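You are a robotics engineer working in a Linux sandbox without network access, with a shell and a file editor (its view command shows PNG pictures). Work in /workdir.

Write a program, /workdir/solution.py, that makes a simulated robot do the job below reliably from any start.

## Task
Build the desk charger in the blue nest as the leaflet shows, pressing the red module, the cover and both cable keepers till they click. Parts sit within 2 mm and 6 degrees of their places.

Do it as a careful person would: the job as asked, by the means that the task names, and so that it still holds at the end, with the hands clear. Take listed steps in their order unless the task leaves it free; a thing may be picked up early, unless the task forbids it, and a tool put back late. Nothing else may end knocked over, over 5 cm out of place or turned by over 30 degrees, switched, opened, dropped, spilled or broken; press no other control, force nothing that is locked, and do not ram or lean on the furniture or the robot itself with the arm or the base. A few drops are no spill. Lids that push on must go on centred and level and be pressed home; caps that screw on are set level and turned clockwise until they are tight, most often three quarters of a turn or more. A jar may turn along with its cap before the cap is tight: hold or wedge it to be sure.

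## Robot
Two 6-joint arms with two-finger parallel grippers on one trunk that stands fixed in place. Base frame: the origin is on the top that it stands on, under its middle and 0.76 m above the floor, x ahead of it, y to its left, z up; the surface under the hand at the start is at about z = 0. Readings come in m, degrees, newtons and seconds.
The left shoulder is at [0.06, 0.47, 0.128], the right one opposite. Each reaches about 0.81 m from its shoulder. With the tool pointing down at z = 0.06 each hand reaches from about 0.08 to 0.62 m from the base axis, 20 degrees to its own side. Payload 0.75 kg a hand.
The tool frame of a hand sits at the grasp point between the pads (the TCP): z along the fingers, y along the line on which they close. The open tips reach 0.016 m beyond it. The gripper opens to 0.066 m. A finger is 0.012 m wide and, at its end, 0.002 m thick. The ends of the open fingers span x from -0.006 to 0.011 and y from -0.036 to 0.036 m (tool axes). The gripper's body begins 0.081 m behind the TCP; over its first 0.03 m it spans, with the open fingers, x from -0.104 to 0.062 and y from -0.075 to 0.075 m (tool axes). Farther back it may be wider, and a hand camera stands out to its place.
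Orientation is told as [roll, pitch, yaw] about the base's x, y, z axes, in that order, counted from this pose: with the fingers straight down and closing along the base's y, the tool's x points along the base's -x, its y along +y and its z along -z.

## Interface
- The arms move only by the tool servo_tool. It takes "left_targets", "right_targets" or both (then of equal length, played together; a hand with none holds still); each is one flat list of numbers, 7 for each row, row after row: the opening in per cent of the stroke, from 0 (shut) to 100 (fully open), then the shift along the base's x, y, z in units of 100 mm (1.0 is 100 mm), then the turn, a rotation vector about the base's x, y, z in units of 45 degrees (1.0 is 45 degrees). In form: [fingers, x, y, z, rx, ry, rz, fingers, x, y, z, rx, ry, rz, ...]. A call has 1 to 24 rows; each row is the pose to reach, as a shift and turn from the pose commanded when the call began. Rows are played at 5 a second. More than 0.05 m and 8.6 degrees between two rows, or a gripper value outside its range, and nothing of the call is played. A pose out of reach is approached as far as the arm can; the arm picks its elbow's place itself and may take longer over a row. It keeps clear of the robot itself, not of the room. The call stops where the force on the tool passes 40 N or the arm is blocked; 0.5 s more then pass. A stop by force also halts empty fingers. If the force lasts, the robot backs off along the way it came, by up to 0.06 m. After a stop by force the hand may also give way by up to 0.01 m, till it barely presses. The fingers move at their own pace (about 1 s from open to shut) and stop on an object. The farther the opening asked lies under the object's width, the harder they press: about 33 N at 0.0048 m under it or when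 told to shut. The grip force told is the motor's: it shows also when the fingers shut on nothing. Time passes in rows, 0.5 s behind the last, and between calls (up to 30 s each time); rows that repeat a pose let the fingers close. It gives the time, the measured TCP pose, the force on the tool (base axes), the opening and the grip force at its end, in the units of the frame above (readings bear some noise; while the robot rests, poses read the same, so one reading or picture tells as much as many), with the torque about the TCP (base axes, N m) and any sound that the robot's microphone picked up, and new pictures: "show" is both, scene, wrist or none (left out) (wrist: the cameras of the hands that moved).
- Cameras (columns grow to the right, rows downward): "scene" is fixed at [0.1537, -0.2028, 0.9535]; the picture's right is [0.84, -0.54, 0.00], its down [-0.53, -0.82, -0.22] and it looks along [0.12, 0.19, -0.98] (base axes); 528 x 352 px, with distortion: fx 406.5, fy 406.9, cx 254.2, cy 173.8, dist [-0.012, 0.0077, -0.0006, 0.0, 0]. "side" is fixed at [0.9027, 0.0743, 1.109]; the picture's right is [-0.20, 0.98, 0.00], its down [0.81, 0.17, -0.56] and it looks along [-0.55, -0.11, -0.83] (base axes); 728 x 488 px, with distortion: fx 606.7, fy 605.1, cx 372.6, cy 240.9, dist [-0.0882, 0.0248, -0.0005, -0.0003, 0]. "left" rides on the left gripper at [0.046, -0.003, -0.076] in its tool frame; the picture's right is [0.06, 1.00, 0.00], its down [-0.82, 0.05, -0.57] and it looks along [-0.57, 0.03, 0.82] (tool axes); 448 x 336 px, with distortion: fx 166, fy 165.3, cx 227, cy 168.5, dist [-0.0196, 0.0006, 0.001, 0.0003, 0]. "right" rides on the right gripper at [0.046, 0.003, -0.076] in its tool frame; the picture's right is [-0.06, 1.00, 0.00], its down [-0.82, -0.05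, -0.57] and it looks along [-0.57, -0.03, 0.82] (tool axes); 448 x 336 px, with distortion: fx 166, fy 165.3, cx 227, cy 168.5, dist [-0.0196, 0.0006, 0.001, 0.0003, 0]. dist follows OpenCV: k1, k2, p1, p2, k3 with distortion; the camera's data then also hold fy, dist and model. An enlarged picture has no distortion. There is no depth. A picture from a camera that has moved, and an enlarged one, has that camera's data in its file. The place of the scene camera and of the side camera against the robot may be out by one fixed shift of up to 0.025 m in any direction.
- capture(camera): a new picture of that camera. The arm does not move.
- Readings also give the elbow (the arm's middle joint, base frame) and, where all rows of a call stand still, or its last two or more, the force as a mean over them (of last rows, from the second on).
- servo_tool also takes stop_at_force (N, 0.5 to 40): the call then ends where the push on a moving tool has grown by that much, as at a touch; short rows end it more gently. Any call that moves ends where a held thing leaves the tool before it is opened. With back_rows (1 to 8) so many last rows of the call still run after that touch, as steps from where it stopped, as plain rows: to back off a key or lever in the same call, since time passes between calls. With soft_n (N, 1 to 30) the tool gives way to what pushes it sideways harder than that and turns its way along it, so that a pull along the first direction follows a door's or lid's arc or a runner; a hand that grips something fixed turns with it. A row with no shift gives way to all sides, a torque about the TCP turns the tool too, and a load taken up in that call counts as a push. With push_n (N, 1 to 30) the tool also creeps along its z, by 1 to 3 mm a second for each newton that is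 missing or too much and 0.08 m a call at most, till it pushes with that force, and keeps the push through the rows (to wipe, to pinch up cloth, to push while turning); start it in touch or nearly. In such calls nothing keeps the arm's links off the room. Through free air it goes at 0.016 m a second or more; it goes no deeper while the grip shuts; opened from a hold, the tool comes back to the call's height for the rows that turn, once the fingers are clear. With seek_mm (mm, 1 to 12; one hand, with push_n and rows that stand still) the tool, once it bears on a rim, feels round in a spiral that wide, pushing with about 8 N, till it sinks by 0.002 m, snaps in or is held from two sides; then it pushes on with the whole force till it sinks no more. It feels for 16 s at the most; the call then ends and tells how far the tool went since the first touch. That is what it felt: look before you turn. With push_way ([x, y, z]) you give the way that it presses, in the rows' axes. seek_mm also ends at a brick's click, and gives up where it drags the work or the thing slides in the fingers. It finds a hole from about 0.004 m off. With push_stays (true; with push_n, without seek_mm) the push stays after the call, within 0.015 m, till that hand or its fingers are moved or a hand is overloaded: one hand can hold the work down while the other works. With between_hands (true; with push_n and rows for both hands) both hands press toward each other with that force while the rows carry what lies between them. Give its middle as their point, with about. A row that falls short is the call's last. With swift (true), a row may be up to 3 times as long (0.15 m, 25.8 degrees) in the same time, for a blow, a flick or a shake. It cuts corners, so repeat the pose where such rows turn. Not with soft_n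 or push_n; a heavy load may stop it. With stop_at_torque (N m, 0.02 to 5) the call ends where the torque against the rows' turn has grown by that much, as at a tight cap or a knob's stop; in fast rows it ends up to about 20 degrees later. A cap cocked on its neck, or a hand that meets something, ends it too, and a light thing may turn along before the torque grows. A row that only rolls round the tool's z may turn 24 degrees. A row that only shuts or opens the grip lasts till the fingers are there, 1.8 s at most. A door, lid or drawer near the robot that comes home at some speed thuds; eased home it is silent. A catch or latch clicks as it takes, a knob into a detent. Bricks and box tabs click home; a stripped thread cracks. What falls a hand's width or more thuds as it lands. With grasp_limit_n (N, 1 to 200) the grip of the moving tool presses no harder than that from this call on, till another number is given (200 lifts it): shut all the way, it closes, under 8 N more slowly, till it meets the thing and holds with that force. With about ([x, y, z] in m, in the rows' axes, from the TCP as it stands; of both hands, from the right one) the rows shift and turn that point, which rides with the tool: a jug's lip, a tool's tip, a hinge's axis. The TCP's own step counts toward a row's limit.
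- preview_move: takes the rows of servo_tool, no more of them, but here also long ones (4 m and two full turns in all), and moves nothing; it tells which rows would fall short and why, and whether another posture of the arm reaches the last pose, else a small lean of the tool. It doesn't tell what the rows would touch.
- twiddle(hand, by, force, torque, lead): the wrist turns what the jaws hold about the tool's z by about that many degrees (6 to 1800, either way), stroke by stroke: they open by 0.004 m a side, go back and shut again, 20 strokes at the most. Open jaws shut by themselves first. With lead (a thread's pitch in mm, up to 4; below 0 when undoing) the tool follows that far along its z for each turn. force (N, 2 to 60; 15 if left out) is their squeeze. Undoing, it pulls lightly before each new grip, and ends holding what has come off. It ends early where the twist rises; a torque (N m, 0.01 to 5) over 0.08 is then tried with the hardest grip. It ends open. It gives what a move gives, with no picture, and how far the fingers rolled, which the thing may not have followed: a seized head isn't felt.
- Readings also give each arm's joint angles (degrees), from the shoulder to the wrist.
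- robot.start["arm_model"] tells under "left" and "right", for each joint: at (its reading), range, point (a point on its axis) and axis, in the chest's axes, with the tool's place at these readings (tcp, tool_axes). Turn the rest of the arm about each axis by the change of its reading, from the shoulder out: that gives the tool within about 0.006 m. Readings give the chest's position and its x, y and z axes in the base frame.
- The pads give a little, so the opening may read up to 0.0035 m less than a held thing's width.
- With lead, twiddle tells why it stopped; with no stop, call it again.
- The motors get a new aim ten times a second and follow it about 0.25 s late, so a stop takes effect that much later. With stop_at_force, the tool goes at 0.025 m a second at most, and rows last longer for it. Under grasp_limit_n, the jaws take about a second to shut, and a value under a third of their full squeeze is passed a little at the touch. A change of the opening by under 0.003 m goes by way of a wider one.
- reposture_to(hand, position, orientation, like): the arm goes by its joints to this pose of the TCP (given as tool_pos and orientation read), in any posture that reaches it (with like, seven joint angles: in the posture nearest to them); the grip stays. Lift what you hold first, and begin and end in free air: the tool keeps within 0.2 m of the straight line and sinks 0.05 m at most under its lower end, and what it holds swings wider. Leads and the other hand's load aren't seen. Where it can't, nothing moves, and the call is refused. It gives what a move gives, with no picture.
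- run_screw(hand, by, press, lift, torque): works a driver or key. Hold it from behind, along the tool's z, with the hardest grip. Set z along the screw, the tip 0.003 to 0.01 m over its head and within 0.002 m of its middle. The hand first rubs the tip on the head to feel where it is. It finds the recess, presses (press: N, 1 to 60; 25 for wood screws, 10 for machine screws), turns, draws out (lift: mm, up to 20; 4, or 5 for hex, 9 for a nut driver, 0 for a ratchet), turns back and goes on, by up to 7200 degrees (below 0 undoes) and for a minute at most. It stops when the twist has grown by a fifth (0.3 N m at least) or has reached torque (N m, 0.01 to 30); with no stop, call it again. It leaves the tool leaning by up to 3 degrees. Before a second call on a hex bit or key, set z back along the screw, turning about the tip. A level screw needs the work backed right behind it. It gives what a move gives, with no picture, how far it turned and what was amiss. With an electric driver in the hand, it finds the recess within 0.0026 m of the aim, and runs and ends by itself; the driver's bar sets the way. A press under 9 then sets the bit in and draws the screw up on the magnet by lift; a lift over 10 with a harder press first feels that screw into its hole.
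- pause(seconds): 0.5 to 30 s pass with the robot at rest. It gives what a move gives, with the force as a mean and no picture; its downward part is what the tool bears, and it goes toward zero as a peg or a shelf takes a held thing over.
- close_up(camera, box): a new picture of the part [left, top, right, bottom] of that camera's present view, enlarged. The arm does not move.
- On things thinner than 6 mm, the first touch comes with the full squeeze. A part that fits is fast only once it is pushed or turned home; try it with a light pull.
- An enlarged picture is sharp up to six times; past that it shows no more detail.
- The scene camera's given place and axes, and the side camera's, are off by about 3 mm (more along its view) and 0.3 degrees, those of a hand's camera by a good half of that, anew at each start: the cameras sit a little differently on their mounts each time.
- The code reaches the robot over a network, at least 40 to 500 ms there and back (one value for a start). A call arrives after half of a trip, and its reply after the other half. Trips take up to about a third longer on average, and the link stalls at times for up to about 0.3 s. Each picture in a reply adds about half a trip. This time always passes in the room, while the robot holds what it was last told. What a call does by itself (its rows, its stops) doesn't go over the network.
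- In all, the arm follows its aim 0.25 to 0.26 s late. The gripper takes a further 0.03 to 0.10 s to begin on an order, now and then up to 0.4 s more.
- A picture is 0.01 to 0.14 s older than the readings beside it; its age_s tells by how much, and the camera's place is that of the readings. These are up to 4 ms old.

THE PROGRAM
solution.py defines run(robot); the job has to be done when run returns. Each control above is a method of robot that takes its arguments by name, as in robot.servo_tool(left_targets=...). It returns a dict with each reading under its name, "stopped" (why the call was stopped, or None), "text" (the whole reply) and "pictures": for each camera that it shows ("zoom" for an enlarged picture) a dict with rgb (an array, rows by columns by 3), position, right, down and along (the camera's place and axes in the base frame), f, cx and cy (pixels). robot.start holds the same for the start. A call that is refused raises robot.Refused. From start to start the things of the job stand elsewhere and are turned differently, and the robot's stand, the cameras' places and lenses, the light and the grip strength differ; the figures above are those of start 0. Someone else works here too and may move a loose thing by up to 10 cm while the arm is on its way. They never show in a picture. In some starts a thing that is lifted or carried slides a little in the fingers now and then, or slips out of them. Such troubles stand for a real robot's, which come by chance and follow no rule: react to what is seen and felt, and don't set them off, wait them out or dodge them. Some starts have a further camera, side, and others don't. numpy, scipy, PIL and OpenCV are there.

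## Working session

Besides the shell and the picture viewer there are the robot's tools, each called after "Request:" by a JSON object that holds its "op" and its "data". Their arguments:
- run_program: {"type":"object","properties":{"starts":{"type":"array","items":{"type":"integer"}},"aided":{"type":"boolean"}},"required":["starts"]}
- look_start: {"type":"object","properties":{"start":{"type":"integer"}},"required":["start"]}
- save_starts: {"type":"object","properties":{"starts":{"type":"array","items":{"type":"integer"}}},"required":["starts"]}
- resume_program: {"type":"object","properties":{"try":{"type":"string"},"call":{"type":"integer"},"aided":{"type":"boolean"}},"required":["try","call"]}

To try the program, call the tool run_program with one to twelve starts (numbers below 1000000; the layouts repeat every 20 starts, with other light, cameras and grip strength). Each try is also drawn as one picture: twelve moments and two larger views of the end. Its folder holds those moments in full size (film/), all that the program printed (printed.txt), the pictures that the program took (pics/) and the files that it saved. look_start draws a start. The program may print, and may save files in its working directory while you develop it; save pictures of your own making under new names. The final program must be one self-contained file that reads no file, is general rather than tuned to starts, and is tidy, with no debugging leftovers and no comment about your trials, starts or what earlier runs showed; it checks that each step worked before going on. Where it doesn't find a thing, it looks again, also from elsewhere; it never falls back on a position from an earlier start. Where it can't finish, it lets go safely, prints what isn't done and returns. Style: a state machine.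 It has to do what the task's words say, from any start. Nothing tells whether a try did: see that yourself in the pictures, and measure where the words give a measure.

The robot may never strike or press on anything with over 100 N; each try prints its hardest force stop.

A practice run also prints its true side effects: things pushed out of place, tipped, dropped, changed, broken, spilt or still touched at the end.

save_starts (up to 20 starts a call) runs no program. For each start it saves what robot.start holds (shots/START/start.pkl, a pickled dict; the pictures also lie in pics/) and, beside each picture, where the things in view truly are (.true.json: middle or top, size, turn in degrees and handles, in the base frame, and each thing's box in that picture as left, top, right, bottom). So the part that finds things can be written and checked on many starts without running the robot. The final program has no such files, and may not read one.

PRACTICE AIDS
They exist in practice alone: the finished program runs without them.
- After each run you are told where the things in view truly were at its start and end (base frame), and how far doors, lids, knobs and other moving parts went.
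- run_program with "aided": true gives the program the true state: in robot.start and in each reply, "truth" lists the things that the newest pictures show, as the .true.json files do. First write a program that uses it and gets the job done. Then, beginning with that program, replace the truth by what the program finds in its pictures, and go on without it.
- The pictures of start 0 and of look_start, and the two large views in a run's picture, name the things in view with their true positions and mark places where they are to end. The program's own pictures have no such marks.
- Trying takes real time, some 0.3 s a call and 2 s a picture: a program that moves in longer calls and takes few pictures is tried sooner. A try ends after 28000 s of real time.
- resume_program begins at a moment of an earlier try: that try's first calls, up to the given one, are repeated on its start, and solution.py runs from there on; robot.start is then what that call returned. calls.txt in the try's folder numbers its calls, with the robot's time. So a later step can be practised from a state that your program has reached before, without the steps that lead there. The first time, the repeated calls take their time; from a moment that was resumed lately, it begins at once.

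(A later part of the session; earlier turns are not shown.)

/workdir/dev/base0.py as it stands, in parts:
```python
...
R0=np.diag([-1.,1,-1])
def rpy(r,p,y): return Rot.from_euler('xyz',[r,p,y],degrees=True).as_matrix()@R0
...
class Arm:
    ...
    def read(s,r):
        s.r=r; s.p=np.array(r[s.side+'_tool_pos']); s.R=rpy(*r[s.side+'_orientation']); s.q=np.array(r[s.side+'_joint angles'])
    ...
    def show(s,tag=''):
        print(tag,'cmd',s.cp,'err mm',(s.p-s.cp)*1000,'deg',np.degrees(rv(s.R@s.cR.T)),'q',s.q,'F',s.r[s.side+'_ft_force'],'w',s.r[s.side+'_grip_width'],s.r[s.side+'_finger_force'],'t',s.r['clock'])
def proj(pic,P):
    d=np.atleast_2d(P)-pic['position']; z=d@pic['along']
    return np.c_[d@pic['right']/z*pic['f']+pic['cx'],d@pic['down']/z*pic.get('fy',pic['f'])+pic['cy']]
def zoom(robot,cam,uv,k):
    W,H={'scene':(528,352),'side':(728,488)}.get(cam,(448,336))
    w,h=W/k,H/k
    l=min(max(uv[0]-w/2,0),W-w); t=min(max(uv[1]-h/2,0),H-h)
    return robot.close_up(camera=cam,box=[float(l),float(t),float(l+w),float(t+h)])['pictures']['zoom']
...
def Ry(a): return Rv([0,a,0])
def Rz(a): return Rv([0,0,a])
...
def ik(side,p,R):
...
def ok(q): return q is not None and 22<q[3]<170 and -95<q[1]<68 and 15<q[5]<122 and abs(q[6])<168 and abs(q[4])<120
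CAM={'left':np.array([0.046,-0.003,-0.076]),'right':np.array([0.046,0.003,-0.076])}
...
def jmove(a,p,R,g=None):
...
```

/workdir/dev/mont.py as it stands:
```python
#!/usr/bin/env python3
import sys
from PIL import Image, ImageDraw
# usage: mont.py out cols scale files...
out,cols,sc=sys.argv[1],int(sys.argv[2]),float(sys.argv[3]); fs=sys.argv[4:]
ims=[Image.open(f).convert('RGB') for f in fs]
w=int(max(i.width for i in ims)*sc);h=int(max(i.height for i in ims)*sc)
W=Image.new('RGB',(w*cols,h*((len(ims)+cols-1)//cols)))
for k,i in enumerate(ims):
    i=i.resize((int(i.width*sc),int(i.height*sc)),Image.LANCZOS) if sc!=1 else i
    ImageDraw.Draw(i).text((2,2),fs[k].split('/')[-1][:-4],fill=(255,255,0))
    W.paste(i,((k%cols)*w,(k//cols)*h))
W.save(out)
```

Request:
{"op": "run_program", "data": {"starts": [1], "aided": true}}

```text
start 1: the program ran to its end; ended at 0 s after 1 calls; force stops 0; side effects: none; picture: runs/005_start1/film.png
truly, at the start (base frame, m): assembly nest middle [0.226, -0.028, 0.011], turned -85.0 degrees; lower housing middle [0.457, 0.09, 0.02], turned -90.0 degrees; main board middle [0.455, -0.15, 0.022], turned -90.0 degrees; mains inlet middle [0.515, 0.114, 0.011], turned -129.0 degrees; blue port block middle [0.507, -0.143, 0.011], turned 176.0 degrees; orange port block middle [0.206, -0.152, 0.011], turned -100.0 degrees; cooling block middle [0.275, -0.185, 0.005], turned -129.0 degrees; light guide middle [0.19, 0.098, 0.016], turned -177.0 degrees; control module middle [0.261, 0.133, 0.003], turned 7.0 degrees; top cover middle [0.457, -0.038, 0.018], turned -90.0 degrees; cable keeper middle [0.327, 0.021, 0.02], turned 179.0 degrees; cable keeper middle [0.369, -0.129, 0.02], turned -87.0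 degrees; closing jig middle [0.33, 0.22, 0.021], turned -90.0 degrees; screwed charger board middle [0.475, 0.22, 0.02], turned -80.0 degrees; kit tray middle [0.395, -0.022, 0.006], turned -90.0 degrees; fitted charger board middle [0.291, 0.334, 0.01], turned -50.0 degrees
truly, at the end (base frame, m): assembly nest middle [0.226, -0.028, 0.011], turned -85.0 degrees; lower housing middle [0.457, 0.09, 0.02], turned -90.0 degrees; main board middle [0.455, -0.15, 0.022], turned -90.0 degrees; mains inlet middle [0.515, 0.114, 0.011], turned -129.0 degrees; blue port block middle [0.507, -0.143, 0.011], turned 176.0 degrees; orange port block middle [0.206, -0.152, 0.011], turned -100.0 degrees; cooling block middle [0.275, -0.185, 0.005], turned -129.0 degrees; light guide middle [0.19, 0.098, 0.016], turned -177.0 degrees; control module middle [0.261, 0.133, 0.003], turned 7.0 degrees; top cover middle [0.457, -0.038, 0.018], turned -90.0 degrees; cable keeper middle [0.327, 0.021, 0.02], turned 179.0 degrees; cable keeper middle [0.369, -0.129, 0.02], turned -87.0 degrees; closing jig middle [0.33, 0.22, 0.021], turned -90.0 degrees; screwed charger board middle [0.475, 0.22, 0.02], turned -80.0 degrees; kit tray middle [0.395, -0.022, 0.006], turned -90.0 degrees; fitted charger board middle [0.291, 0.334, 0.01], turned -50.0 degrees
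.021]}, {'name': 'blue port block', 'centre': [0.507, -0.143, 0.011], 'size': [0.018, 0.021, 0.021], 'yaw': 176.0, 'tilt': 0, 'foot_top_z': [0.0, 0.021]}, {'name': 'orange port block', 'centre': [0.206, -0.152, 0.011], 'size': [0.018, 0.021, 0.021], 'yaw': -100.0, 'tilt': 0, 'foot_top_z': [0.0, 0.021]}, {'name': 'cooling block', 'centre': [0.275, -0.185, 0.005], 'size': [0.01, 0.03, 0.026], 'yaw': -129.0, 'tilt': 90, 'foot_top_z': [0.0, 0.01]}, {'name': 'light guide', 'centre': [0.19, 0.098, 0.016], 'size': [0.012, 0.012, 0.032], 'yaw': -177.0, 'tilt': 2, 'foot_top_z': [0.0, 0.033]}, {'name': 'control module', 'centre': [0.261, 0.133, 0.003], 'size': [0.006, 0.026, 0.022], 'yaw': 7.0, 'tilt': 90, 'foot_top_z': [0.0, 0.006]}, {'name': 'top cover', 'centre': [0.457, -0.038, 0.018], 'size': [0.112, 0.058, 0.018], 'yaw': -90.0, 'tilt': 0, 'foot_top_z': [0.009, 0.027]}, {'name': 'cable keeper', 'centre': [0.327, 0.021, 0.02], 's
[{'name': 'assembly nest', 'centre': [0.226, -0.028, 0.011], 'size': [0.16, 0.09, 0.021], 'yaw': -85.0, 'tilt': 0, 'foot_top_z': [0.0, 0.021]}, {'name': 'lower housing', 'centre': [0.457, 0.09, 0.02], 'size': [0.112, 0.058, 0.02], 'yaw': -90.0, 'tilt': 0, 'foot_top_z': [0.01, 0.03]}, {'name': 'main board', 'centre': [0.455, -0.15, 0.022], 'size': [0.072, 0.046, 0.022], 'yaw': -90.0, 'tilt': 0, 'foot_top_z': [0.011, 0.033]}, {'name': 'mains inlet', 'centre': [0.515, 0.114, 0.011], 'size': [0.018, 0.026, 0.021], 'yaw': -129.0, 'tilt': 0, 'foot_top_z': [0.0, 0.021]}, {'name': 'blue port block', 'centre': [0.507, -0.143, 0.011], 'size': [0.018, 0.021, 0.021], 'yaw': 176.0, 'tilt': 0, 'foot_top_z': [0.0, 0.021]}, {'name': 'orange port block', 'centre': [0.206, -0.152, 0.011], 'size': [0.018, 0.021, 0.021], 'yaw': -100.0, 'tilt': 0, 'foot_top_z': [0.0, 0.021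]}, {'name': 'cooling block', 'centre': [0.275, -0.185, 0.005], 'size': [0.01, 0.03, 0.026], 'yaw': -129.0, 'tilt': 90, 'foot_top_z': [0.0, 0.01]}, {'name': 'light guide', 'centre': [0.19, 0.098, 0.016], 'size': [0.012, 0.012, 0.032], 'yaw': -177.0, 'tilt': 2, 'foot_top_z': [0.0, 0.033]}, {'name': 'control module', 'centre': [0.261, 0.133, 0.003], 'size': [0.006, 0.026, 0.022], 'yaw': 7.0, 'tilt': 90, 'foot_top_z': [0.0, 0.006]}, {'name': 'top cover', 'centre': [0.457, -0.038, 0.018], 'size': [0.112, 0.058, 0.018], 'yaw': -90.0, 'tilt': 0, 'foot_top_z': [0.009, 0.027]}, {'name': 'cable keeper', 'centre': [0.327, 0.021, 0.02], 's
dict_keys(['stopped', 'text', 'taken', 'truth', 'pictures'])
```

```bash
cd /workdir; cat > dev/e2.py <<'E'
from PIL import Image
LOG=[]
HOME={'left':[0.22,0.28,0.2],'right':[0.22,-0.28,0.2]}
def keep(name,a,pic):
    Image.fromarray(pic['rgb']).save(name+'.png')
    LOG.append(dict(name=name,side=a.side,q=a.q.copy(),p=a.p.copy(),R=a.R.copy(),F=a.r[a.side+'_ft_force'],cam={k:v for k,v in pic.items() if k!='rgb'}))
def run(robot):
    A={'left':Arm(robot,'left'),'right':Arm(robot,'right')}
    T=robot.start['truth']
    for s in A: jmove(A[s],HOME[s],rpy(0,0,0))
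    want=['assembly nest','lower housing','top cover','main board','orange port block','cooling block','light guide','control module','cable keeper','mains inlet']
    for i,t in enumerate(T):
        if t['name'] not in want: continue
        c=np.array(t['centre']); side='left' if c[1]>-0.03 else 'right'; a=A[side]
        S=np.array([0.06,0.47 if side=='left' else -0.47]); h=np.degrees(np.arctan2(c[1]-S[1],c[0]-S[0]))
        big=max(t['size'])>0.05
        poses=[]
        for k in range(4):
            yaw=(t['yaw']+25+90*k-h+180)%360-180
            poses.append(yaw)
        for k,yaw in enumerate(sorted(poses)):
            for lean in (0,10,20,30):
                R=Rz(np.radians(h))@Ry(-np.radians(lean))@Rz(np.radians(yaw))@R0
                p=c-R@np.array([-0.02,0,0.09 if big else 0.06])
                q=ik(side,p,R)
                if ok(q): break
            else: print('no',t['name'],yaw); continue
            if k==0: jmove(a,a.cp+[0,0,0.05],a.cR) if ok(ik(side,a.cp+[0,0,0.05],a.cR)) else None
            jmove(a,p,R); a.show(t['name'])
            w=robot.start['pictures'][side]
            pc=R.T@(c-a.p)-CAM[side]
            w=robot.capture(camera=side)['pictures'][side]
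            nm=f"{t['name'].replace(' ','_')}{i}_{k}"
            keep(nm+'_w',a,w)
            keep(nm,a,zoom(robot,side,proj(w,c)[0],2.2 if big else 3.2))
        jmove(a,HOME[side],rpy(0,0,0))
    pickle.dump(LOG,open('log.pkl','wb'))
E
cat dev/base0.py dev/e2.py > solution.py
```

```text
(no output)
```

Request:
{"op": "run_program", "data": {"starts": [1], "aided": true}}

```text
start 1: the program ran to its end; ended at 251 s after 152 calls; force stops 0; side effects: none; picture: runs/006_start1/film.png
truly, at the start (base frame, m): assembly nest middle [0.226, -0.028, 0.011], turned -85.0 degrees; lower housing middle [0.457, 0.09, 0.02], turned -90.0 degrees; main board middle [0.455, -0.15, 0.022], turned -90.0 degrees; mains inlet middle [0.515, 0.114, 0.011], turned -129.0 degrees; blue port block middle [0.507, -0.143, 0.011], turned 176.0 degrees; orange port block middle [0.206, -0.152, 0.011], turned -100.0 degrees; cooling block middle [0.275, -0.185, 0.005], turned -129.0 degrees; light guide middle [0.19, 0.098, 0.016], turned -177.0 degrees; control module middle [0.261, 0.133, 0.003], turned 7.0 degrees; top cover middle [0.457, -0.038, 0.018], turned -90.0 degrees; cable keeper middle [0.327, 0.021, 0.02], turned 179.0 degrees; cable keeper middle [0.369, -0.129, 0.02], turned -87.0 degrees; closing jig middle [0.33, 0.22, 0.021], turned -90.0 degrees; screwed charger board middle [0.475, 0.22, 0.02], turned -80.0 degrees; kit tray middle [0.395, -0.022, 0.006], turned -90.0 degrees; fitted charger board middle [0.291, 0.334, 0.01], turned -50.0 degrees
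truly, at the end (base frame, m): assembly nest middle [0.226, -0.028, 0.011], turned -85.0 degrees; lower housing middle [0.457, 0.09, 0.02], turned -90.0 degrees; main board middle [0.455, -0.15, 0.022], turned -90.0 degrees; mains inlet middle [0.515, 0.114, 0.011], turned -129.0 degrees; blue port block middle [0.507, -0.143, 0.011], turned 176.0 degrees; orange port block middle [0.206, -0.152, 0.011], turned -100.0 degrees; cooling block middle [0.275, -0.185, 0.005], turned -129.0 degrees; light guide middle [0.19, 0.098, 0.016], turned -177.0 degrees; control module middle [0.252, 0.2, 0.003], turned 4.0 degrees; top cover middle [0.457, -0.038, 0.018], turned -90.0 degrees; cable keeper middle [0.327, 0.021, 0.02], turned 179.0 degrees; cable keeper middle [0.369, -0.129, 0.02], turned -87.0 degrees; fitted charger board middle [0.291, 0.334, 0.01], turned -50.0 degrees; charger middle [0.3, 0.342, 0.01], turned -50.0 degrees; closing jig middle [0.33, 0.22, 0.021], turned -90.0 degrees; charger middle [0.278, 0.433, 0.01], turned -105.0 degrees
cmd [0.2504 0.15   0.063 ] err mm [ 0.8984  2.839  -0.8   ] deg [0.0637 1.219  0.0061] q [ 58.4  10.5   0.  109.6   1.2  60.7  -0.2] F [5.6, -6.5, -1.2] w 0.0662 0.1 t 174.4
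control module cmd [0.244  0.1224 0.063 ] err mm [-1.139   5.5984  2.6   ] deg [ 0.5724 -0.3499  0.0016] q [ 62.2  12.8   0.  105.4  -0.6  62.1  94.4] F [-2.4, 7.9, -0.7] w 0.0662 0.0 t 178.6
top cover cmd [ 0.4379 -0.0315  0.108 ] err mm [-6.3943 -0.7336 -3.6571] deg [-1.5437 -0.0126  0.728 ] q [ 50.1  41.6   0.   50.6  -1.3  79.  114.4] F [-10.7, -12.5, -2.2] w 0.0661 0.1 t 186.0
top cover cmd [ 0.4389 -0.0465  0.108 ] err mm [-4.3738 -0.1476 -3.2   ] deg [-0.1152  0.7188  0.0988] q [48.3 50.4  0.  33.7  0.5 96.5 23.3] F [-15.6, -14.7, -3.4] w 0.0661 0.0 t 190.3
top cover cmd [ 0.455  -0.0675  0.1053] err mm [ -2.8559   0.5481 -15.1083] deg [-1.4797  2.8963  0.3054] q [ 45.3  40.3   0.   55.4   1.4  77.4 -70.2] F [12.1, 12.3, -1.2] w 0.0661 0.0 t 194.5
top cover cmd [ 0.4644 -0.0413  0.1098] err mm [ 0.3388 -4.6383 -4.3432] deg [-2.2274  1.4478 -0.8933] q [  46.5   47.3    0.    39.6   -0.5   85.7 -157.7] F [-14.6, -15.0, -3.2] w 0.0661 0.1 t 198.8
cable keeper cmd [0.3453 0.0291 0.08  ] err mm [-0.7709  4.8653 -1.1   ] deg [1.9049 1.8522 0.7802] q [ 56.7  38.5   0.   60.6   0.5  83.5 -98.7] F [-8.0, 13.0, -0.8] w 0.0662 0.1 t 213.9
cable keeper cmd [0.3189 0.0393 0.08  ] err mm [ 0.6347  3.8291 -9.1   ] deg [0.7992 1.8897 0.1183] q [58.2 33.5  0.  71.   1.2 77.2 -8. ] F [8.3, -13.3, -0.8] w 0.0662 0.0 t 218.1
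cable keeper cmd [0.3087 0.0129 0.08  ] err mm [-0.0291  4.7347 -0.7   ] deg [ 0.5678 -0.2961 -0.3983] q [61.4 35.6  0.  65.6 -0.5 79.1 85.1] F [-6.6, 12.6, -1.5] w 0.0662 0.0 t 222.5
no cable keeper 173.26196434684255
cable keeper cmd [ 0.3596 -0.1113  0.08  ] err mm [-1.5106 -5.359  -0.3   ] deg [-1.0645 -0.3417  0.1981] q [ 50.3  24.8   0.   83.8  -0.9  71.9 112.3] F [-7.1, -8.7, 0.2] w 0.0661 0.0 t 230.0
cable keeper cmd [ 0.3513 -0.1384  0.08  ] err mm [-3.341  -0.3106 -6.4   ] deg [-0.3858  1.1538 -0.1021] q [48.7 21.3  0.  90.7  0.7 69.  20.5] F [7.6, 10.1, -0.9] w 0.0661 0.0 t 234.3
cable keeper cmd [ 0.3784 -0.1467  0.08  ] err mm [-4.8894 -0.841   0.2   ] deg [-0.8111  2.173  -0.194 ] q [ 45.4  23.5   0.   85.9   1.   72.7 -72.8] F [-8.7, -7.3, -1.2] w 0.0661 0.1 t 238.6
cable keeper cmd [ 0.3867 -0.1196  0.08  ] err mm [-1.859  -4.3894 -1.    ] deg [-2.0753  0.9447 -0.6779] q [  47.1   28.3    0.    78.3   -0.8   75.6 -160. ] F [-5.9, -6.6, 1.0] w 0.0661 0.0 t 242.9
```

```bash
cd /workdir; ls runs/006_start1; cat runs/006_start1/printed.txt
```

```text
assembly_nest0_1.png
assembly_nest0_1_w.png
assembly_nest0_2.png
assembly_nest0_2_w.png
assembly_nest0_3.png
assembly_nest0_3_w.png
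cable_keeper10_0.png
cable_keeper10_0_w.png
cable_keeper10_1.png
cable_keeper10_1_w.png
cable_keeper10_2.png
cable_keeper10_2_w.png
cable_keeper11_0.png
cable_keeper11_0_w.png
cable_keeper11_1.png
cable_keeper11_1_w.png
cable_keeper11_2.png
cable_keeper11_2_w.png
cable_keeper11_3.png
cable_keeper11_3_w.png
calls.txt
control_module8_1.png
control_module8_1_w.png
control_module8_2.png
control_module8_2_w.png
control_module8_3.png
control_module8_3_w.png
cooling_block6_0.png
cooling_block6_0_w.png
cooling_block6_1.png
cooling_block6_1_w.png
cooling_block6_2.png
cooling_block6_2_w.png
cooling_block6_3.png
cooling_block6_3_w.png
film
film.png
light_guide7_1.png
light_guide7_1_w.png
light_guide7_2.png
light_guide7_2_w.png
light_guide7_3.png
light_guide7_3_w.png
log.pkl
lower_housing1_0.png
lower_housing1_0_w.png
lower_housing1_1.png
lower_housing1_1_w.png
lower_housing1_2.png
lower_housing1_2_w.png
lower_housing1_3.png
lower_housing1_3_w.png
main_board2_0.png
main_board2_0_w.png
main_board2_1.png
main_board2_1_w.png
main_board2_2.png
main_board2_2_w.png
main_board2_3.png
main_board2_3_w.png
mains_inlet3_0.png
mains_inlet3_0_w.png
mains_inlet3_1.png
mains_inlet3_1_w.png
mains_inlet3_2.png
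mains_inlet3_2_w.png
mains_inlet3_3.png
mains_inlet3_3_w.png
orange_port_block5_0.png
orange_port_block5_0_w.png
orange_port_block5_1.png
orange_port_block5_1_w.png
orange_port_block5_2.png
orange_port_block5_2_w.png
orange_port_block5_3.png
orange_port_block5_3_w.png
pics
printed.txt
solution.py
top_cover9_0.png
top_cover9_0_w.png
top_cover9_1.png
top_cover9_1_w.png
top_cover9_2.png
top_cover9_2_w.png
top_cover9_3.png
top_cover9_3_w.png
no assembly nest -168.43494882292202
assembly nest cmd [ 0.2433 -0.018   0.101 ] err mm [-0.1205  4.6    -0.1   ] deg [1.8199 1.6425 0.5894] q [ 68.9  36.6   0.   59.7   0.9  86.  -80.7] F [-4.9, 14.7, -1.9] w 0.0662 0.1 t 9.6
assembly nest cmd [ 0.216  -0.0107  0.101 ] err mm [ 2.3     1.9795 -9.6   ] deg [0.8624 1.3062 0.0086] q [71.3 33.1  0.  67.6  1.  80.5 11.1] F [7.0, -15.9, -0.5] w 0.0662 0.1 t 13.9
assembly nest cmd [ 0.2087 -0.038   0.101 ] err mm [ 1.2205  4.1    -0.6   ] deg [ 0.8951 -0.7542 -0.1962] q [ 73.8  37.4   0.   58.4  -1.   84.9 103.6] F [-3.6, 16.2, -3.0] w 0.0662 0.2 t 18.2
lower housing cmd [0.4751 0.0985 0.11  ] err mm [-4.5262  0.5476 -1.    ] deg [1.404  2.4243 0.1678] q [  41.9   48.4    0.    36.6    0.5   97.7 -112.9] F [-15.8, 13.0, -2.6] w 0.0662 0.1 t 29.1
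lower housing cmd [0.4485 0.1081 0.11  ] err mm [  1.2524   3.2738 -12.3   ] deg [ 0.2463  2.3192 -0.179 ] q [ 42.1  39.6   0.   54.9   1.3  87.4 -23.1] F [14.5, -12.6, 0.7] w 0.0662 0.1 t 33.3
lower housing cmd [0.4389 0.0815 0.11  ] err mm [-0.0738  4.1524 -0.7   ] deg [ 0.5738 -0.2841  0.0017] q [45.6 40.6  0.  50.9 -0.5 88.7 70.6] F [-10.7, 12.1, -1.6] w 0.0662 0.2 t 37.7
lower housing cmd [0.4655 0.0719 0.11  ] err mm [-4.0524  0.0262 -2.1   ] deg [ 2.116   0.427  -0.4091] q [ 45.2  52.7   0.   28.7  -1.2 100.3 159.5] F [-10.8, 9.3, -2.0] w 0.0662 0.1 t 41.9
main board cmd [ 0.4465 -0.1319  0.112 ] err mm [-5.0476 -0.6262 -1.9   ] deg [-1.2557 -0.1523  0.6958] q [ 41.9  33.2   0.   63.8  -1.   83.7 106.3] F [-10.7, -8.8, -2.1] w 0.0661 0.0 t 50.9
main board cmd [ 0.4369 -0.1585  0.112 ] err mm [ -3.2738   0.8524 -10.1   ] deg [-0.2279  1.4381 -0.1049] q [39.6 29.   0.  72.6  0.8 79.8 14.5] F [11.1, 11.2, -0.5] w 0.0661 0.1 t 55.2
main board cmd [ 0.4635 -0.1681  0.112 ] err mm [-5.4524  0.0262 -1.1   ] deg [-0.5209  2.2953  0.11  ] q [ 36.8  32.    0.   65.7   0.9  84.4 -78.4] F [-11.3, -8.4, -2.1] w 0.0661 0.1 t 59.5
main board cmd [ 0.4731 -0.1415  0.112 ] err mm [-0.7262 -4.4524 -2.1   ] deg [-2.056   1.3682 -0.7761] q [  38.5   38.4    0.    54.7   -0.8   89.2 -165.7] F [-9.8, -9.5, -2.5] w 0.0661 0.1 t 63.8
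mains inlet cmd [0.526  0.1158 0.0733] err mm [-6.4817  1.1472 -2.6602] deg [2.265  1.7397 0.3241] q [  37.8   45.4    0.    49.9   -0.7   77.4 -155.9] F [-14.9, 10.7, -1.5] w 0.0662 0.1 t 79.7
mains inlet cmd [0.5198 0.1334 0.071 ] err mm [-4.0384 -0.1059 -2.3   ] deg [ 0.5185  2.4477 -0.5021] q [ 36.1  52.7   0.   36.2   1.   93.4 -68.4] F [-13.0, 9.7, -2.2] w 0.0662 0.0 t 84.0
mains inlet cmd [0.4956 0.1188 0.071 ] err mm [ -0.7941   4.2616 -13.3   ] deg [ 0.4854  1.5279 -0.1014] q [38.4 48.   0.  47.3  0.6 86.3 24.1] F [18.0, -13.2, 0.1] w 0.0662 0.1 t 88.2
mains inlet cmd [0.5102 0.0946 0.071 ] err mm [ 0.0384  3.5059 -1.2   ] deg [ 1.5037 -0.1701 -0.0974] q [ 40.   60.4   0.   20.9  -1.3  99.5 115.7] F [-12.0, 11.5, -1.2] w 0.0662 0.1 t 92.5
orange port block cmd [ 0.2008 -0.1327  0.071 ] err mm [ 0.9764 -2.2185  5.2   ] deg [-1.0054 -0.8884 -0.1937] q [ 67.7   8.    0.  110.   -1.4  62.5 143.5] F [1.4, -1.2, 3.1] w 0.0661 0.2 t 101.1
orange port block cmd [ 0.1867 -0.1572  0.071 ] err mm [ 0.0185 -2.3236 -0.3   ] deg [-0.0255  0.0967 -0.5   ] q [ 67.8   3.6   0.  117.2   0.1  59.3  53.2] F [3.6, 8.5, -0.8] w 0.0661 0.0 t 105.5
orange port block cmd [ 0.2112 -0.1713  0.071 ] err mm [-4.7764 -2.9815 -0.7   ] deg [-0.8811  1.7302  0.1933] q [ 63.    3.5   0.  117.3   1.3  60.8 -42.9] F [-0.5, -0.6, -2.8] w 0.0661 0.1 t 109.8
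orange port block cmd [ 0.2253 -0.1468  0.071 ] err mm [-1.1185 -5.3764  1.4   ] deg [-2.2175  0.9706 -0.675 ] q [  62.8    8.4    0.   110.3   -0.2   63.7 -131.6] F [-2.9, -7.7, -0.6] w 0.0661 0.1 t 114.1
cooling block cmd [ 0.2798 -0.1656  0.065 ] err mm [ 0.8616 -2.4059  5.3   ] deg [-1.528  -0.3392 -0.0914] q [ 54.5  10.5   0.  107.8  -1.3  62.7 159.1] F [0.4, -1.1, 4.0] w 0.0661 0.1 t 126.9
cooling block cmd [ 0.2556 -0.1802  0.065 ] err mm [ 0.4059 -3.0384 -0.6   ] deg [-0.6086 -0.3599 -0.8022] q [ 56.    6.3   0.  115.   -0.7  59.   71.1] F [4.9, 6.0, -2.2] w 0.0661 0.0 t 131.3
cooling block cmd [ 0.2702 -0.2044  0.065 ] err mm [-2.3616 -0.7941 -1.    ] deg [-0.2221  1.6002  0.1921] q [ 51.2   5.    0.  116.7   1.3  59.5 -25.6] F [3.3, 5.6, -2.5] w 0.0661 0.0 t 135.6
cooling block cmd [ 0.2944 -0.1898  0.065 ] err mm [-5.5059 -2.1616  1.6   ] deg [-1.6747  1.9633  0.0275] q [  50.3    9.5    0.   110.1    0.5   63.  -116. ] F [-6.0, -5.7, -0.1] w 0.0661 0.0 t 139.8
no light guide -171.262599141282
light guide cmd [0.2077 0.1074 0.076 ] err mm [-0.659   5.6106  3.2   ] deg [1.6038 1.6606 0.6865] q [ 67.2  12.4   0.  103.2   1.   66.5 -84.6] F [-3.4, 8.2, 1.0] w 0.0662 0.0 t 152.5
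light guide cmd [0.1806 0.1157 0.076 ] err mm [ 0.8894  2.341  -0.4   ] deg [ 0.3327  1.0813 -0.1944] q [ 70.5   9.6   0.  108.    1.   63.2   7.8] F [4.3, -10.1, -2.0] w 0.0662 0.1 t 156.7
light guide cmd [0.1723 0.0886 0.076 ] err mm [-0.241   5.9894  2.1   ] deg [ 0.4679 -0.8838 -0.2   ] q [ 73.8  12.4   0.  103.4  -1.   64.4 102.1] F [-1.7, 6.2, 0.4] w 0.0662 0.0 t 161.0
no control module -178.8135057064393
control module cmd [0.278  0.1436 0.063 ] err mm [-2.461   6.2016  2.8   ] deg [1.5669 1.8234 0.7858] q [ 55.8  13.7   0.  104.1   0.7  64.5 -91.8] F [-4.6, 7.7, -0.2] w 0.0662 0.1 t 169.8
control module cmd [0.2504 0.15   0.063 ] err mm [ 0.8984  2.839  -0.8   ] deg [0.0637 1.219  0.0061] q [ 58.4  10.5   0.  109.6   1.2  60.7  -0.2] F [5.6, -6.5, -1.2] w 0.0662 0.1 t 174.4
control module cmd [0.244  0.1224 0.063 ] err mm [-1.139   5.5984  2.6   ] deg [ 0.5724 -0.3499  0.0016] q [ 62.2  12.8   0.  105.4  -0.6  62.1  94.4] F [-2.4, 7.9, -0.7] w 0.0662 0.0 t 178.6
top cover cmd [ 0.4379 -0.0315  0.108 ] err mm [-6.3943 -0.7336 -3.6571] deg [-1.5437 -0.0126  0.728 ] q [ 50.1  41.6   0.   50.6  -1.3  79.  114.4] F [-10.7, -12.5, -2.2] w 0.0661 0.1 t 186.0
top cover cmd [ 0.4389 -0.0465  0.108 ] err mm [-4.3738 -0.1476 -3.2   ] deg [-0.1152  0.7188  0.0988] q [48.3 50.4  0.  33.7  0.5 96.5 23.3] F [-15.6, -14.7, -3.4] w 0.0661 0.0 t 190.3
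top cover cmd [ 0.455  -0.0675  0.1053] err mm [ -2.8559   0.5481 -15.1083] deg [-1.4797  2.8963  0.3054] q [ 45.3  40.3   0.   55.4   1.4  77.4 -70.2] F [12.1, 12.3, -1.2] w 0.0661 0.0 t 194.5
top cover cmd [ 0.4644 -0.0413  0.1098] err mm [ 0.3388 -4.6383 -4.3432] deg [-2.2274  1.4478 -0.8933] q [  46.5   47.3    0.    39.6   -0.5   85.7 -157.7] F [-14.6, -15.0, -3.2] w 0.0661 0.1 t 198.8
cable keeper cmd [0.3453 0.0291 0.08  ] err mm [-0.7709  4.8653 -1.1   ] deg [1.9049 1.8522 0.7802] q [ 56.7  38.5   0.   60.6   0.5  83.5 -98.7] F [-8.0, 13.0, -0.8] w 0.0662 0.1 t 213.9
cable keeper cmd [0.3189 0.0393 0.08  ] err mm [ 0.6347  3.8291 -9.1   ] deg [0.7992 1.8897 0.1183] q [58.2 33.5  0.  71.   1.2 77.2 -8. ] F [8.3, -13.3, -0.8] w 0.0662 0.0 t 218.1
cable keeper cmd [0.3087 0.0129 0.08  ] err mm [-0.0291  4.7347 -0.7   ] deg [ 0.5678 -0.2961 -0.3983] q [61.4 35.6  0.  65.6 -0.5 79.1 85.1] F [-6.6, 12.6, -1.5] w 0.0662 0.0 t 222.5
no cable keeper 173.26196434684255
cable keeper cmd [ 0.3596 -0.1113  0.08  ] err mm [-1.5106 -5.359  -0.3   ] deg [-1.0645 -0.3417  0.1981] q [ 50.3  24.8   0.   83.8  -0.9  71.9 112.3] F [-7.1, -8.7, 0.2] w 0.0661 0.0 t 230.0
cable keeper cmd [ 0.3513 -0.1384  0.08  ] err mm [-3.341  -0.3106 -6.4   ] deg [-0.3858  1.1538 -0.1021] q [48.7 21.3  0.  90.7  0.7 69.  20.5] F [7.6, 10.1, -0.9] w 0.0661 0.0 t 234.3
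cable keeper cmd [ 0.3784 -0.1467  0.08  ] err mm [-4.8894 -0.841   0.2   ] deg [-0.8111  2.173  -0.194 ] q [ 45.4  23.5   0.   85.9   1.   72.7 -72.8] F [-8.7, -7.3, -1.2] w 0.0661 0.1 t 238.6
cable keeper cmd [ 0.3867 -0.1196  0.08  ] err mm [-1.859  -4.3894 -1.    ] deg [-2.0753  0.9447 -0.6779] q [  47.1   28.3    0.    78.3   -0.8   75.6 -160. ] F [-5.9, -6.6, 1.0] w 0.0661 0.0 t 242.9
```

```bash
cd /workdir/runs/006_start1; ../../dev/mont.py ../../pics/z.png 4 1 lower_housing1_?.png main_board2_?.png top_cover9_?.png; ../../dev/mont.py ../../pics/z2.png 4 1 mains_inlet3_?.png orange_port_block5_?.png cooling_block6_?.png cable_keeper11_?.png;  ../../dev/mont.py ../../pics/z3.png 3 1 assembly_nest0_?.png light_guide7_?.png control_module8_?.png assembly_nest0_?_w.png
```

```text
(no output)
```

View /workdir/pics/z.png

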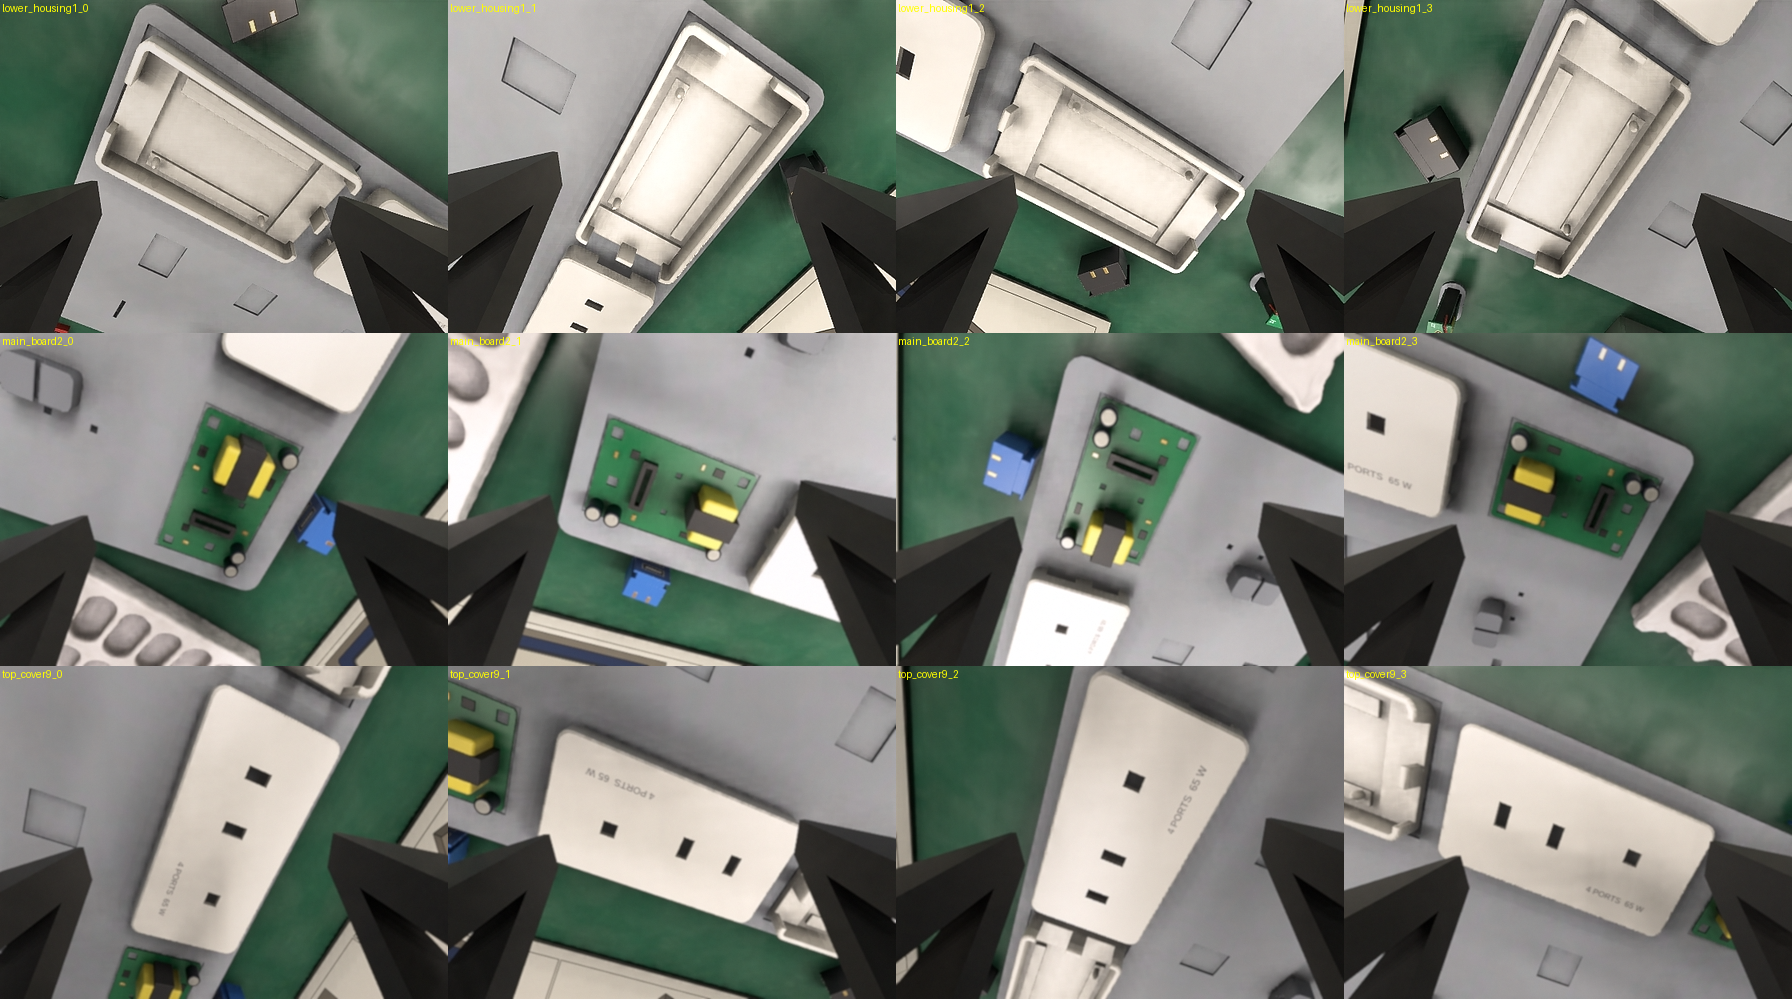

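View /workdir/pics/z2.png

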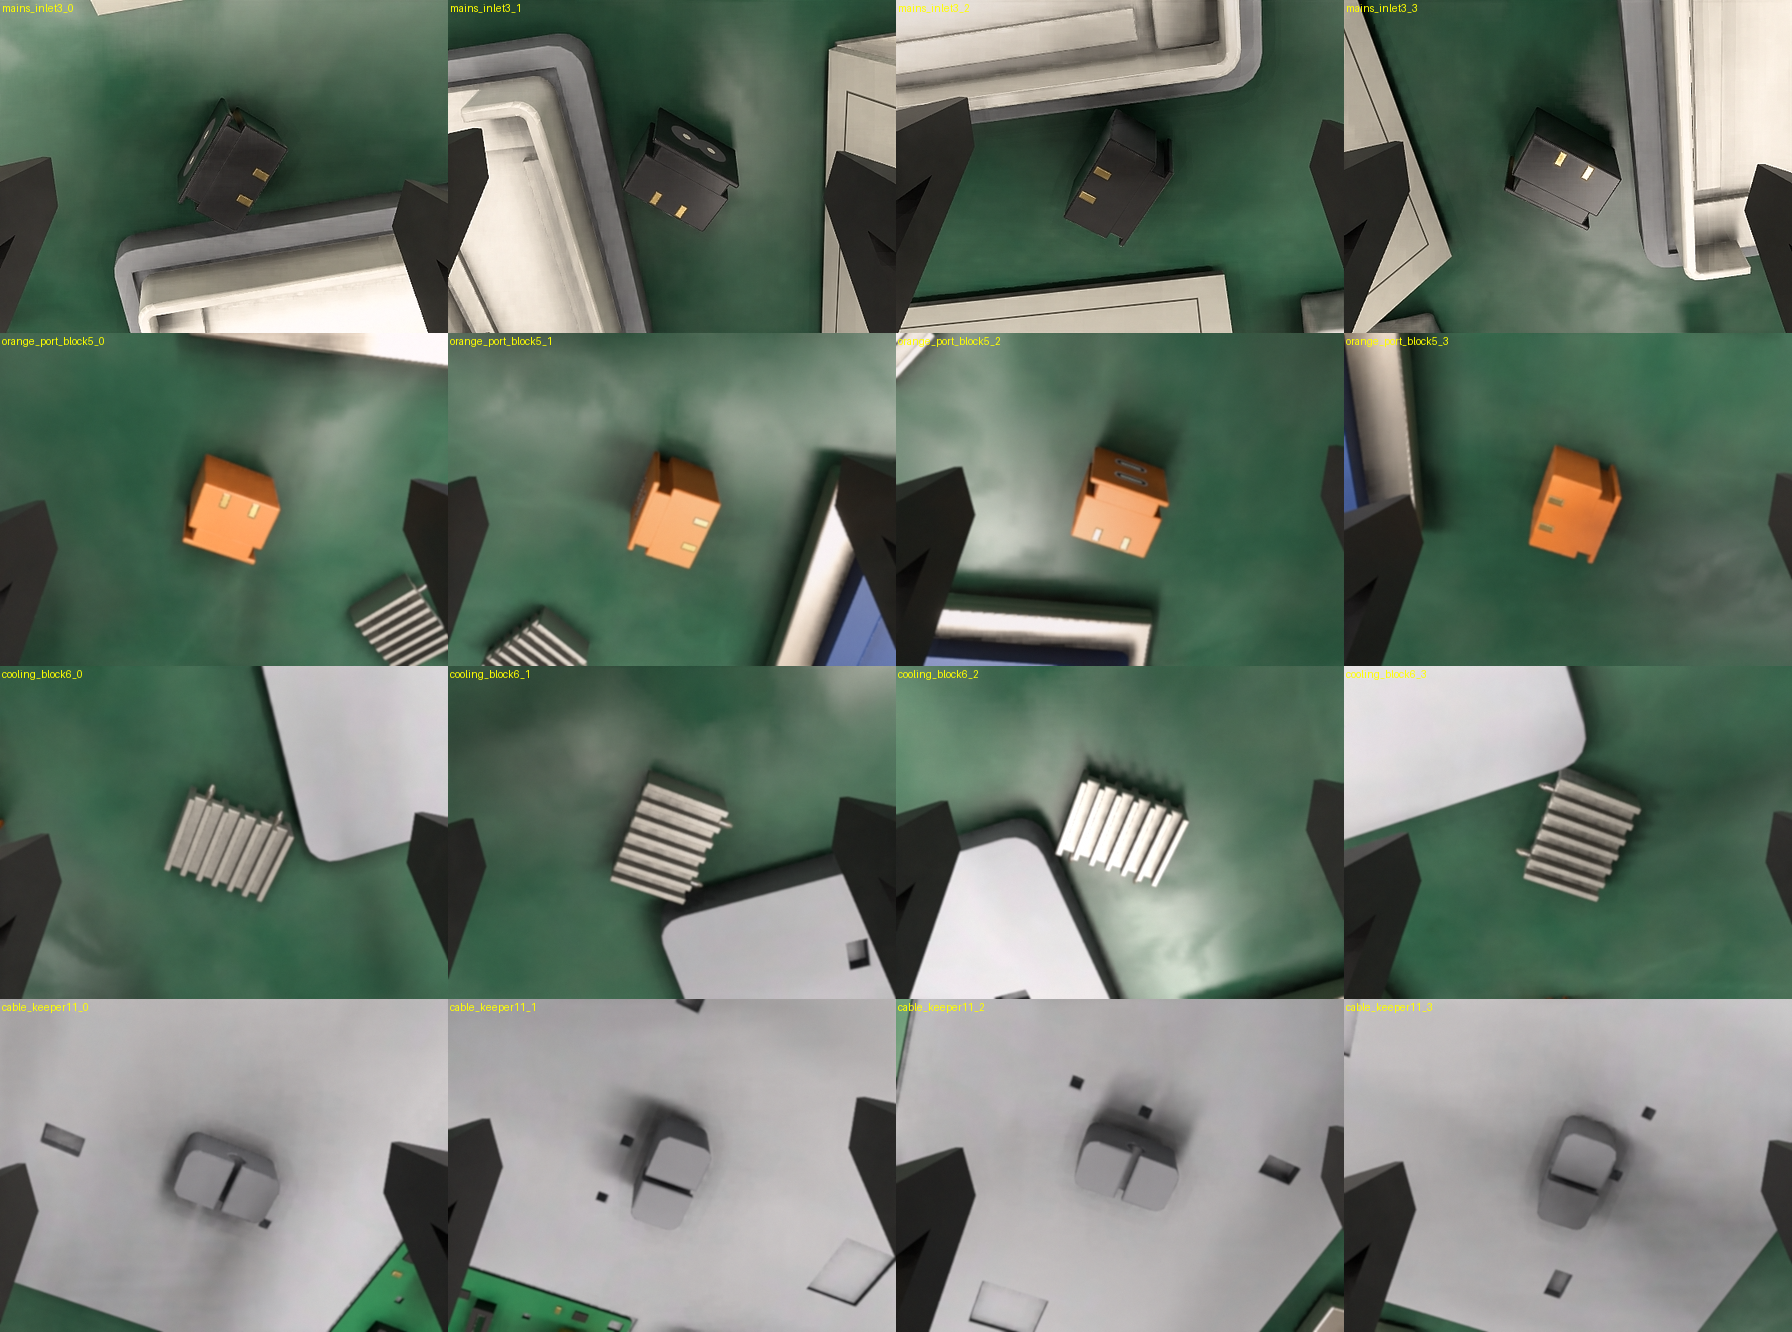

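View /workdir/pics/z3.png

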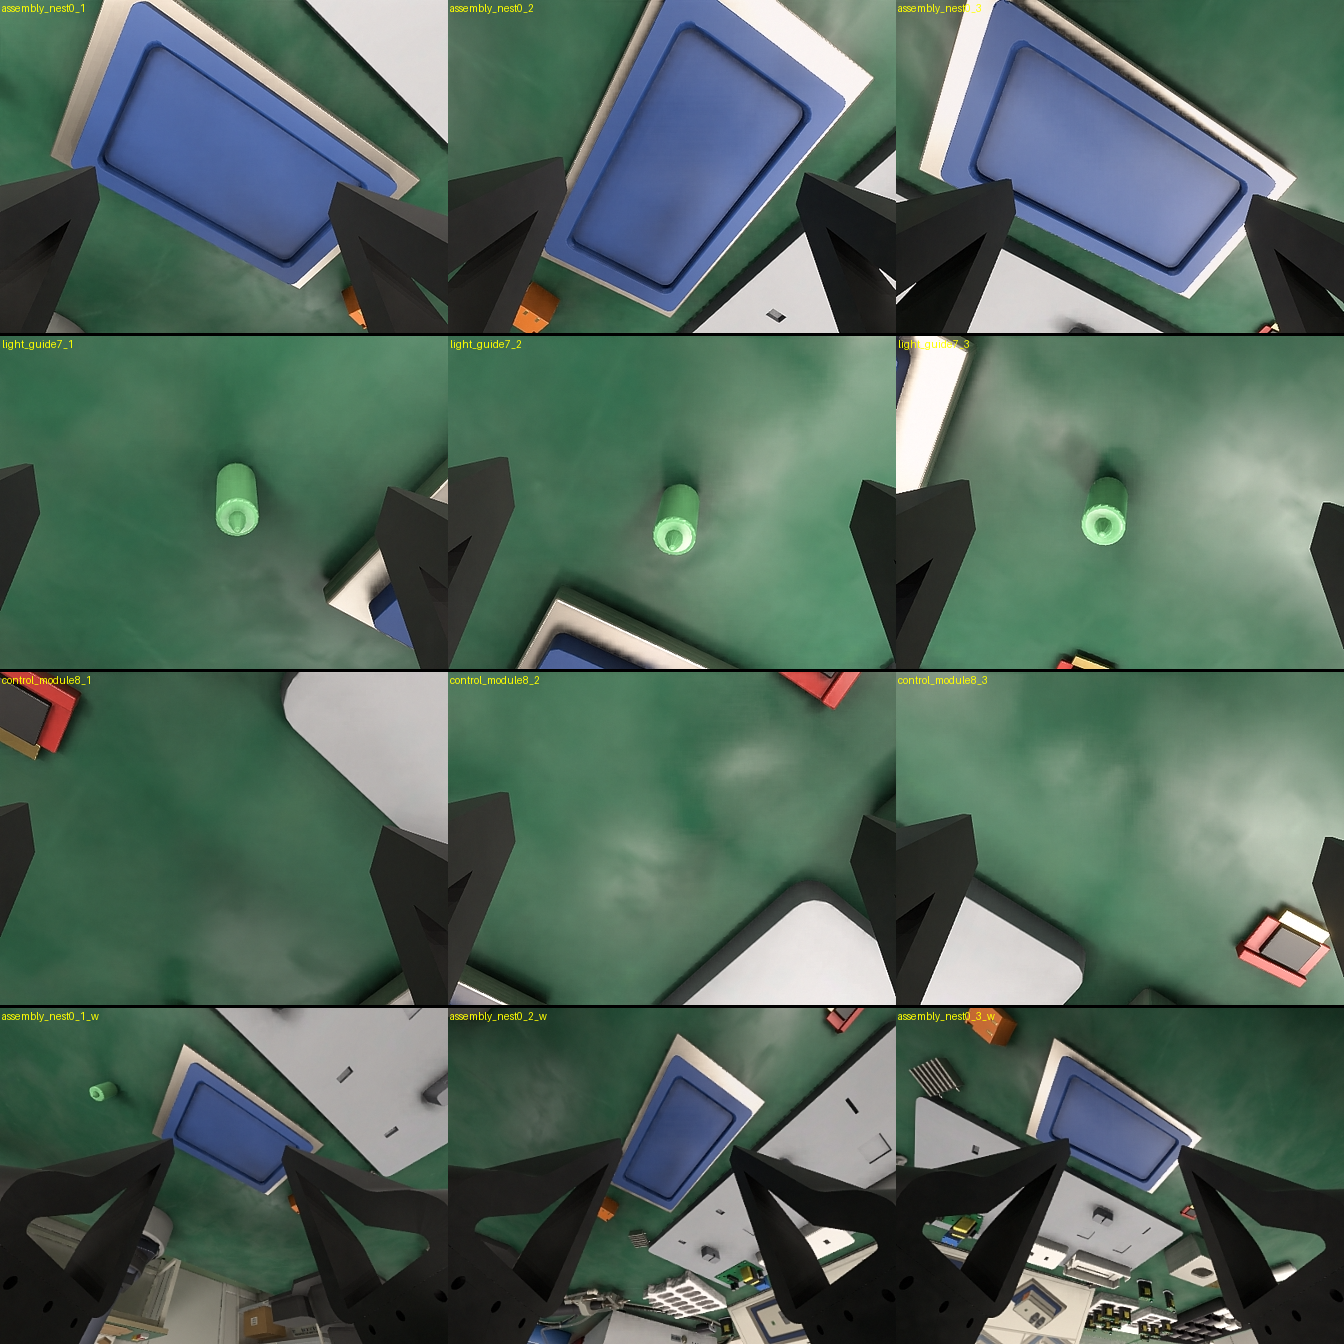

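```bash
cd /workdir; cat > /tmp/t.py <<'E'
exec(open('/workdir/dev/base0.py').read())
import cv2,json
from PIL import Image
def K(p): return np.array([[p['f'],0,p['cx']],[0,p['fy'],p['cy']],[0,0,1]])
def pj(p,P):
    d=np.atleast_2d(P)-p['position']; c=d@np.c_[p['right'],p['down'],p['along']]
    return cv2.projectPoints(c,np.zeros(3),np.zeros(3),K(p),p['dist'])[0][:,0]
outs=[]
for s in (4,7):
  d=pickle.load(open(f'/workdir/shots/{s}/start.pkl','rb'))
  for c in ('scene','side'):
    p=d['pictures'][c]
    X,Y=np.meshgrid(np.linspace(0.9,-0.2,440),np.linspace(0.8,-0.8,640),indexing='ij')
    uv=pj(p,np.c_[X.ravel(),Y.ravel(),0*X.ravel()]).reshape(440,640,2).astype('f4')
    o=cv2.remap(p['rgb'],uv,None,cv2.INTER_CUBIC)
    for x in np.arange(-0.1,0.9,0.1): cv2.line(o,(0,int((0.9-x)*400)),(8,int((0.9-x)*400)),(255,255,0)); cv2.putText(o,'%.1f'%x,(10,int((0.9-x)*400)+4),0,0.35,(255,255,0))
    for y in np.arange(-0.7,0.8,0.1): cv2.putText(o,'%.1f'%y,(int((0.8-y)*400)-10,435),0,0.35,(255,255,0))
    outs.append(o); print(s,c,p['position'])
Image.fromarray(np.vstack([np.hstack(outs[:2]),np.hstack(outs[2:])])).save('/workdir/pics/z.png')
E
python3 /tmp/t.py; dev/mont.py pics/z2.png 3 1 shots/1?/pics/000_scene.png
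```

```text
4 scene [-0.0526 -0.0217  0.9475]
4 side [ 0.8999 -0.1591  0.6485]
7 scene [ 0.0812 -0.1244  0.9675]
7 side [ 0.8467 -0.3909  0.6073]
```

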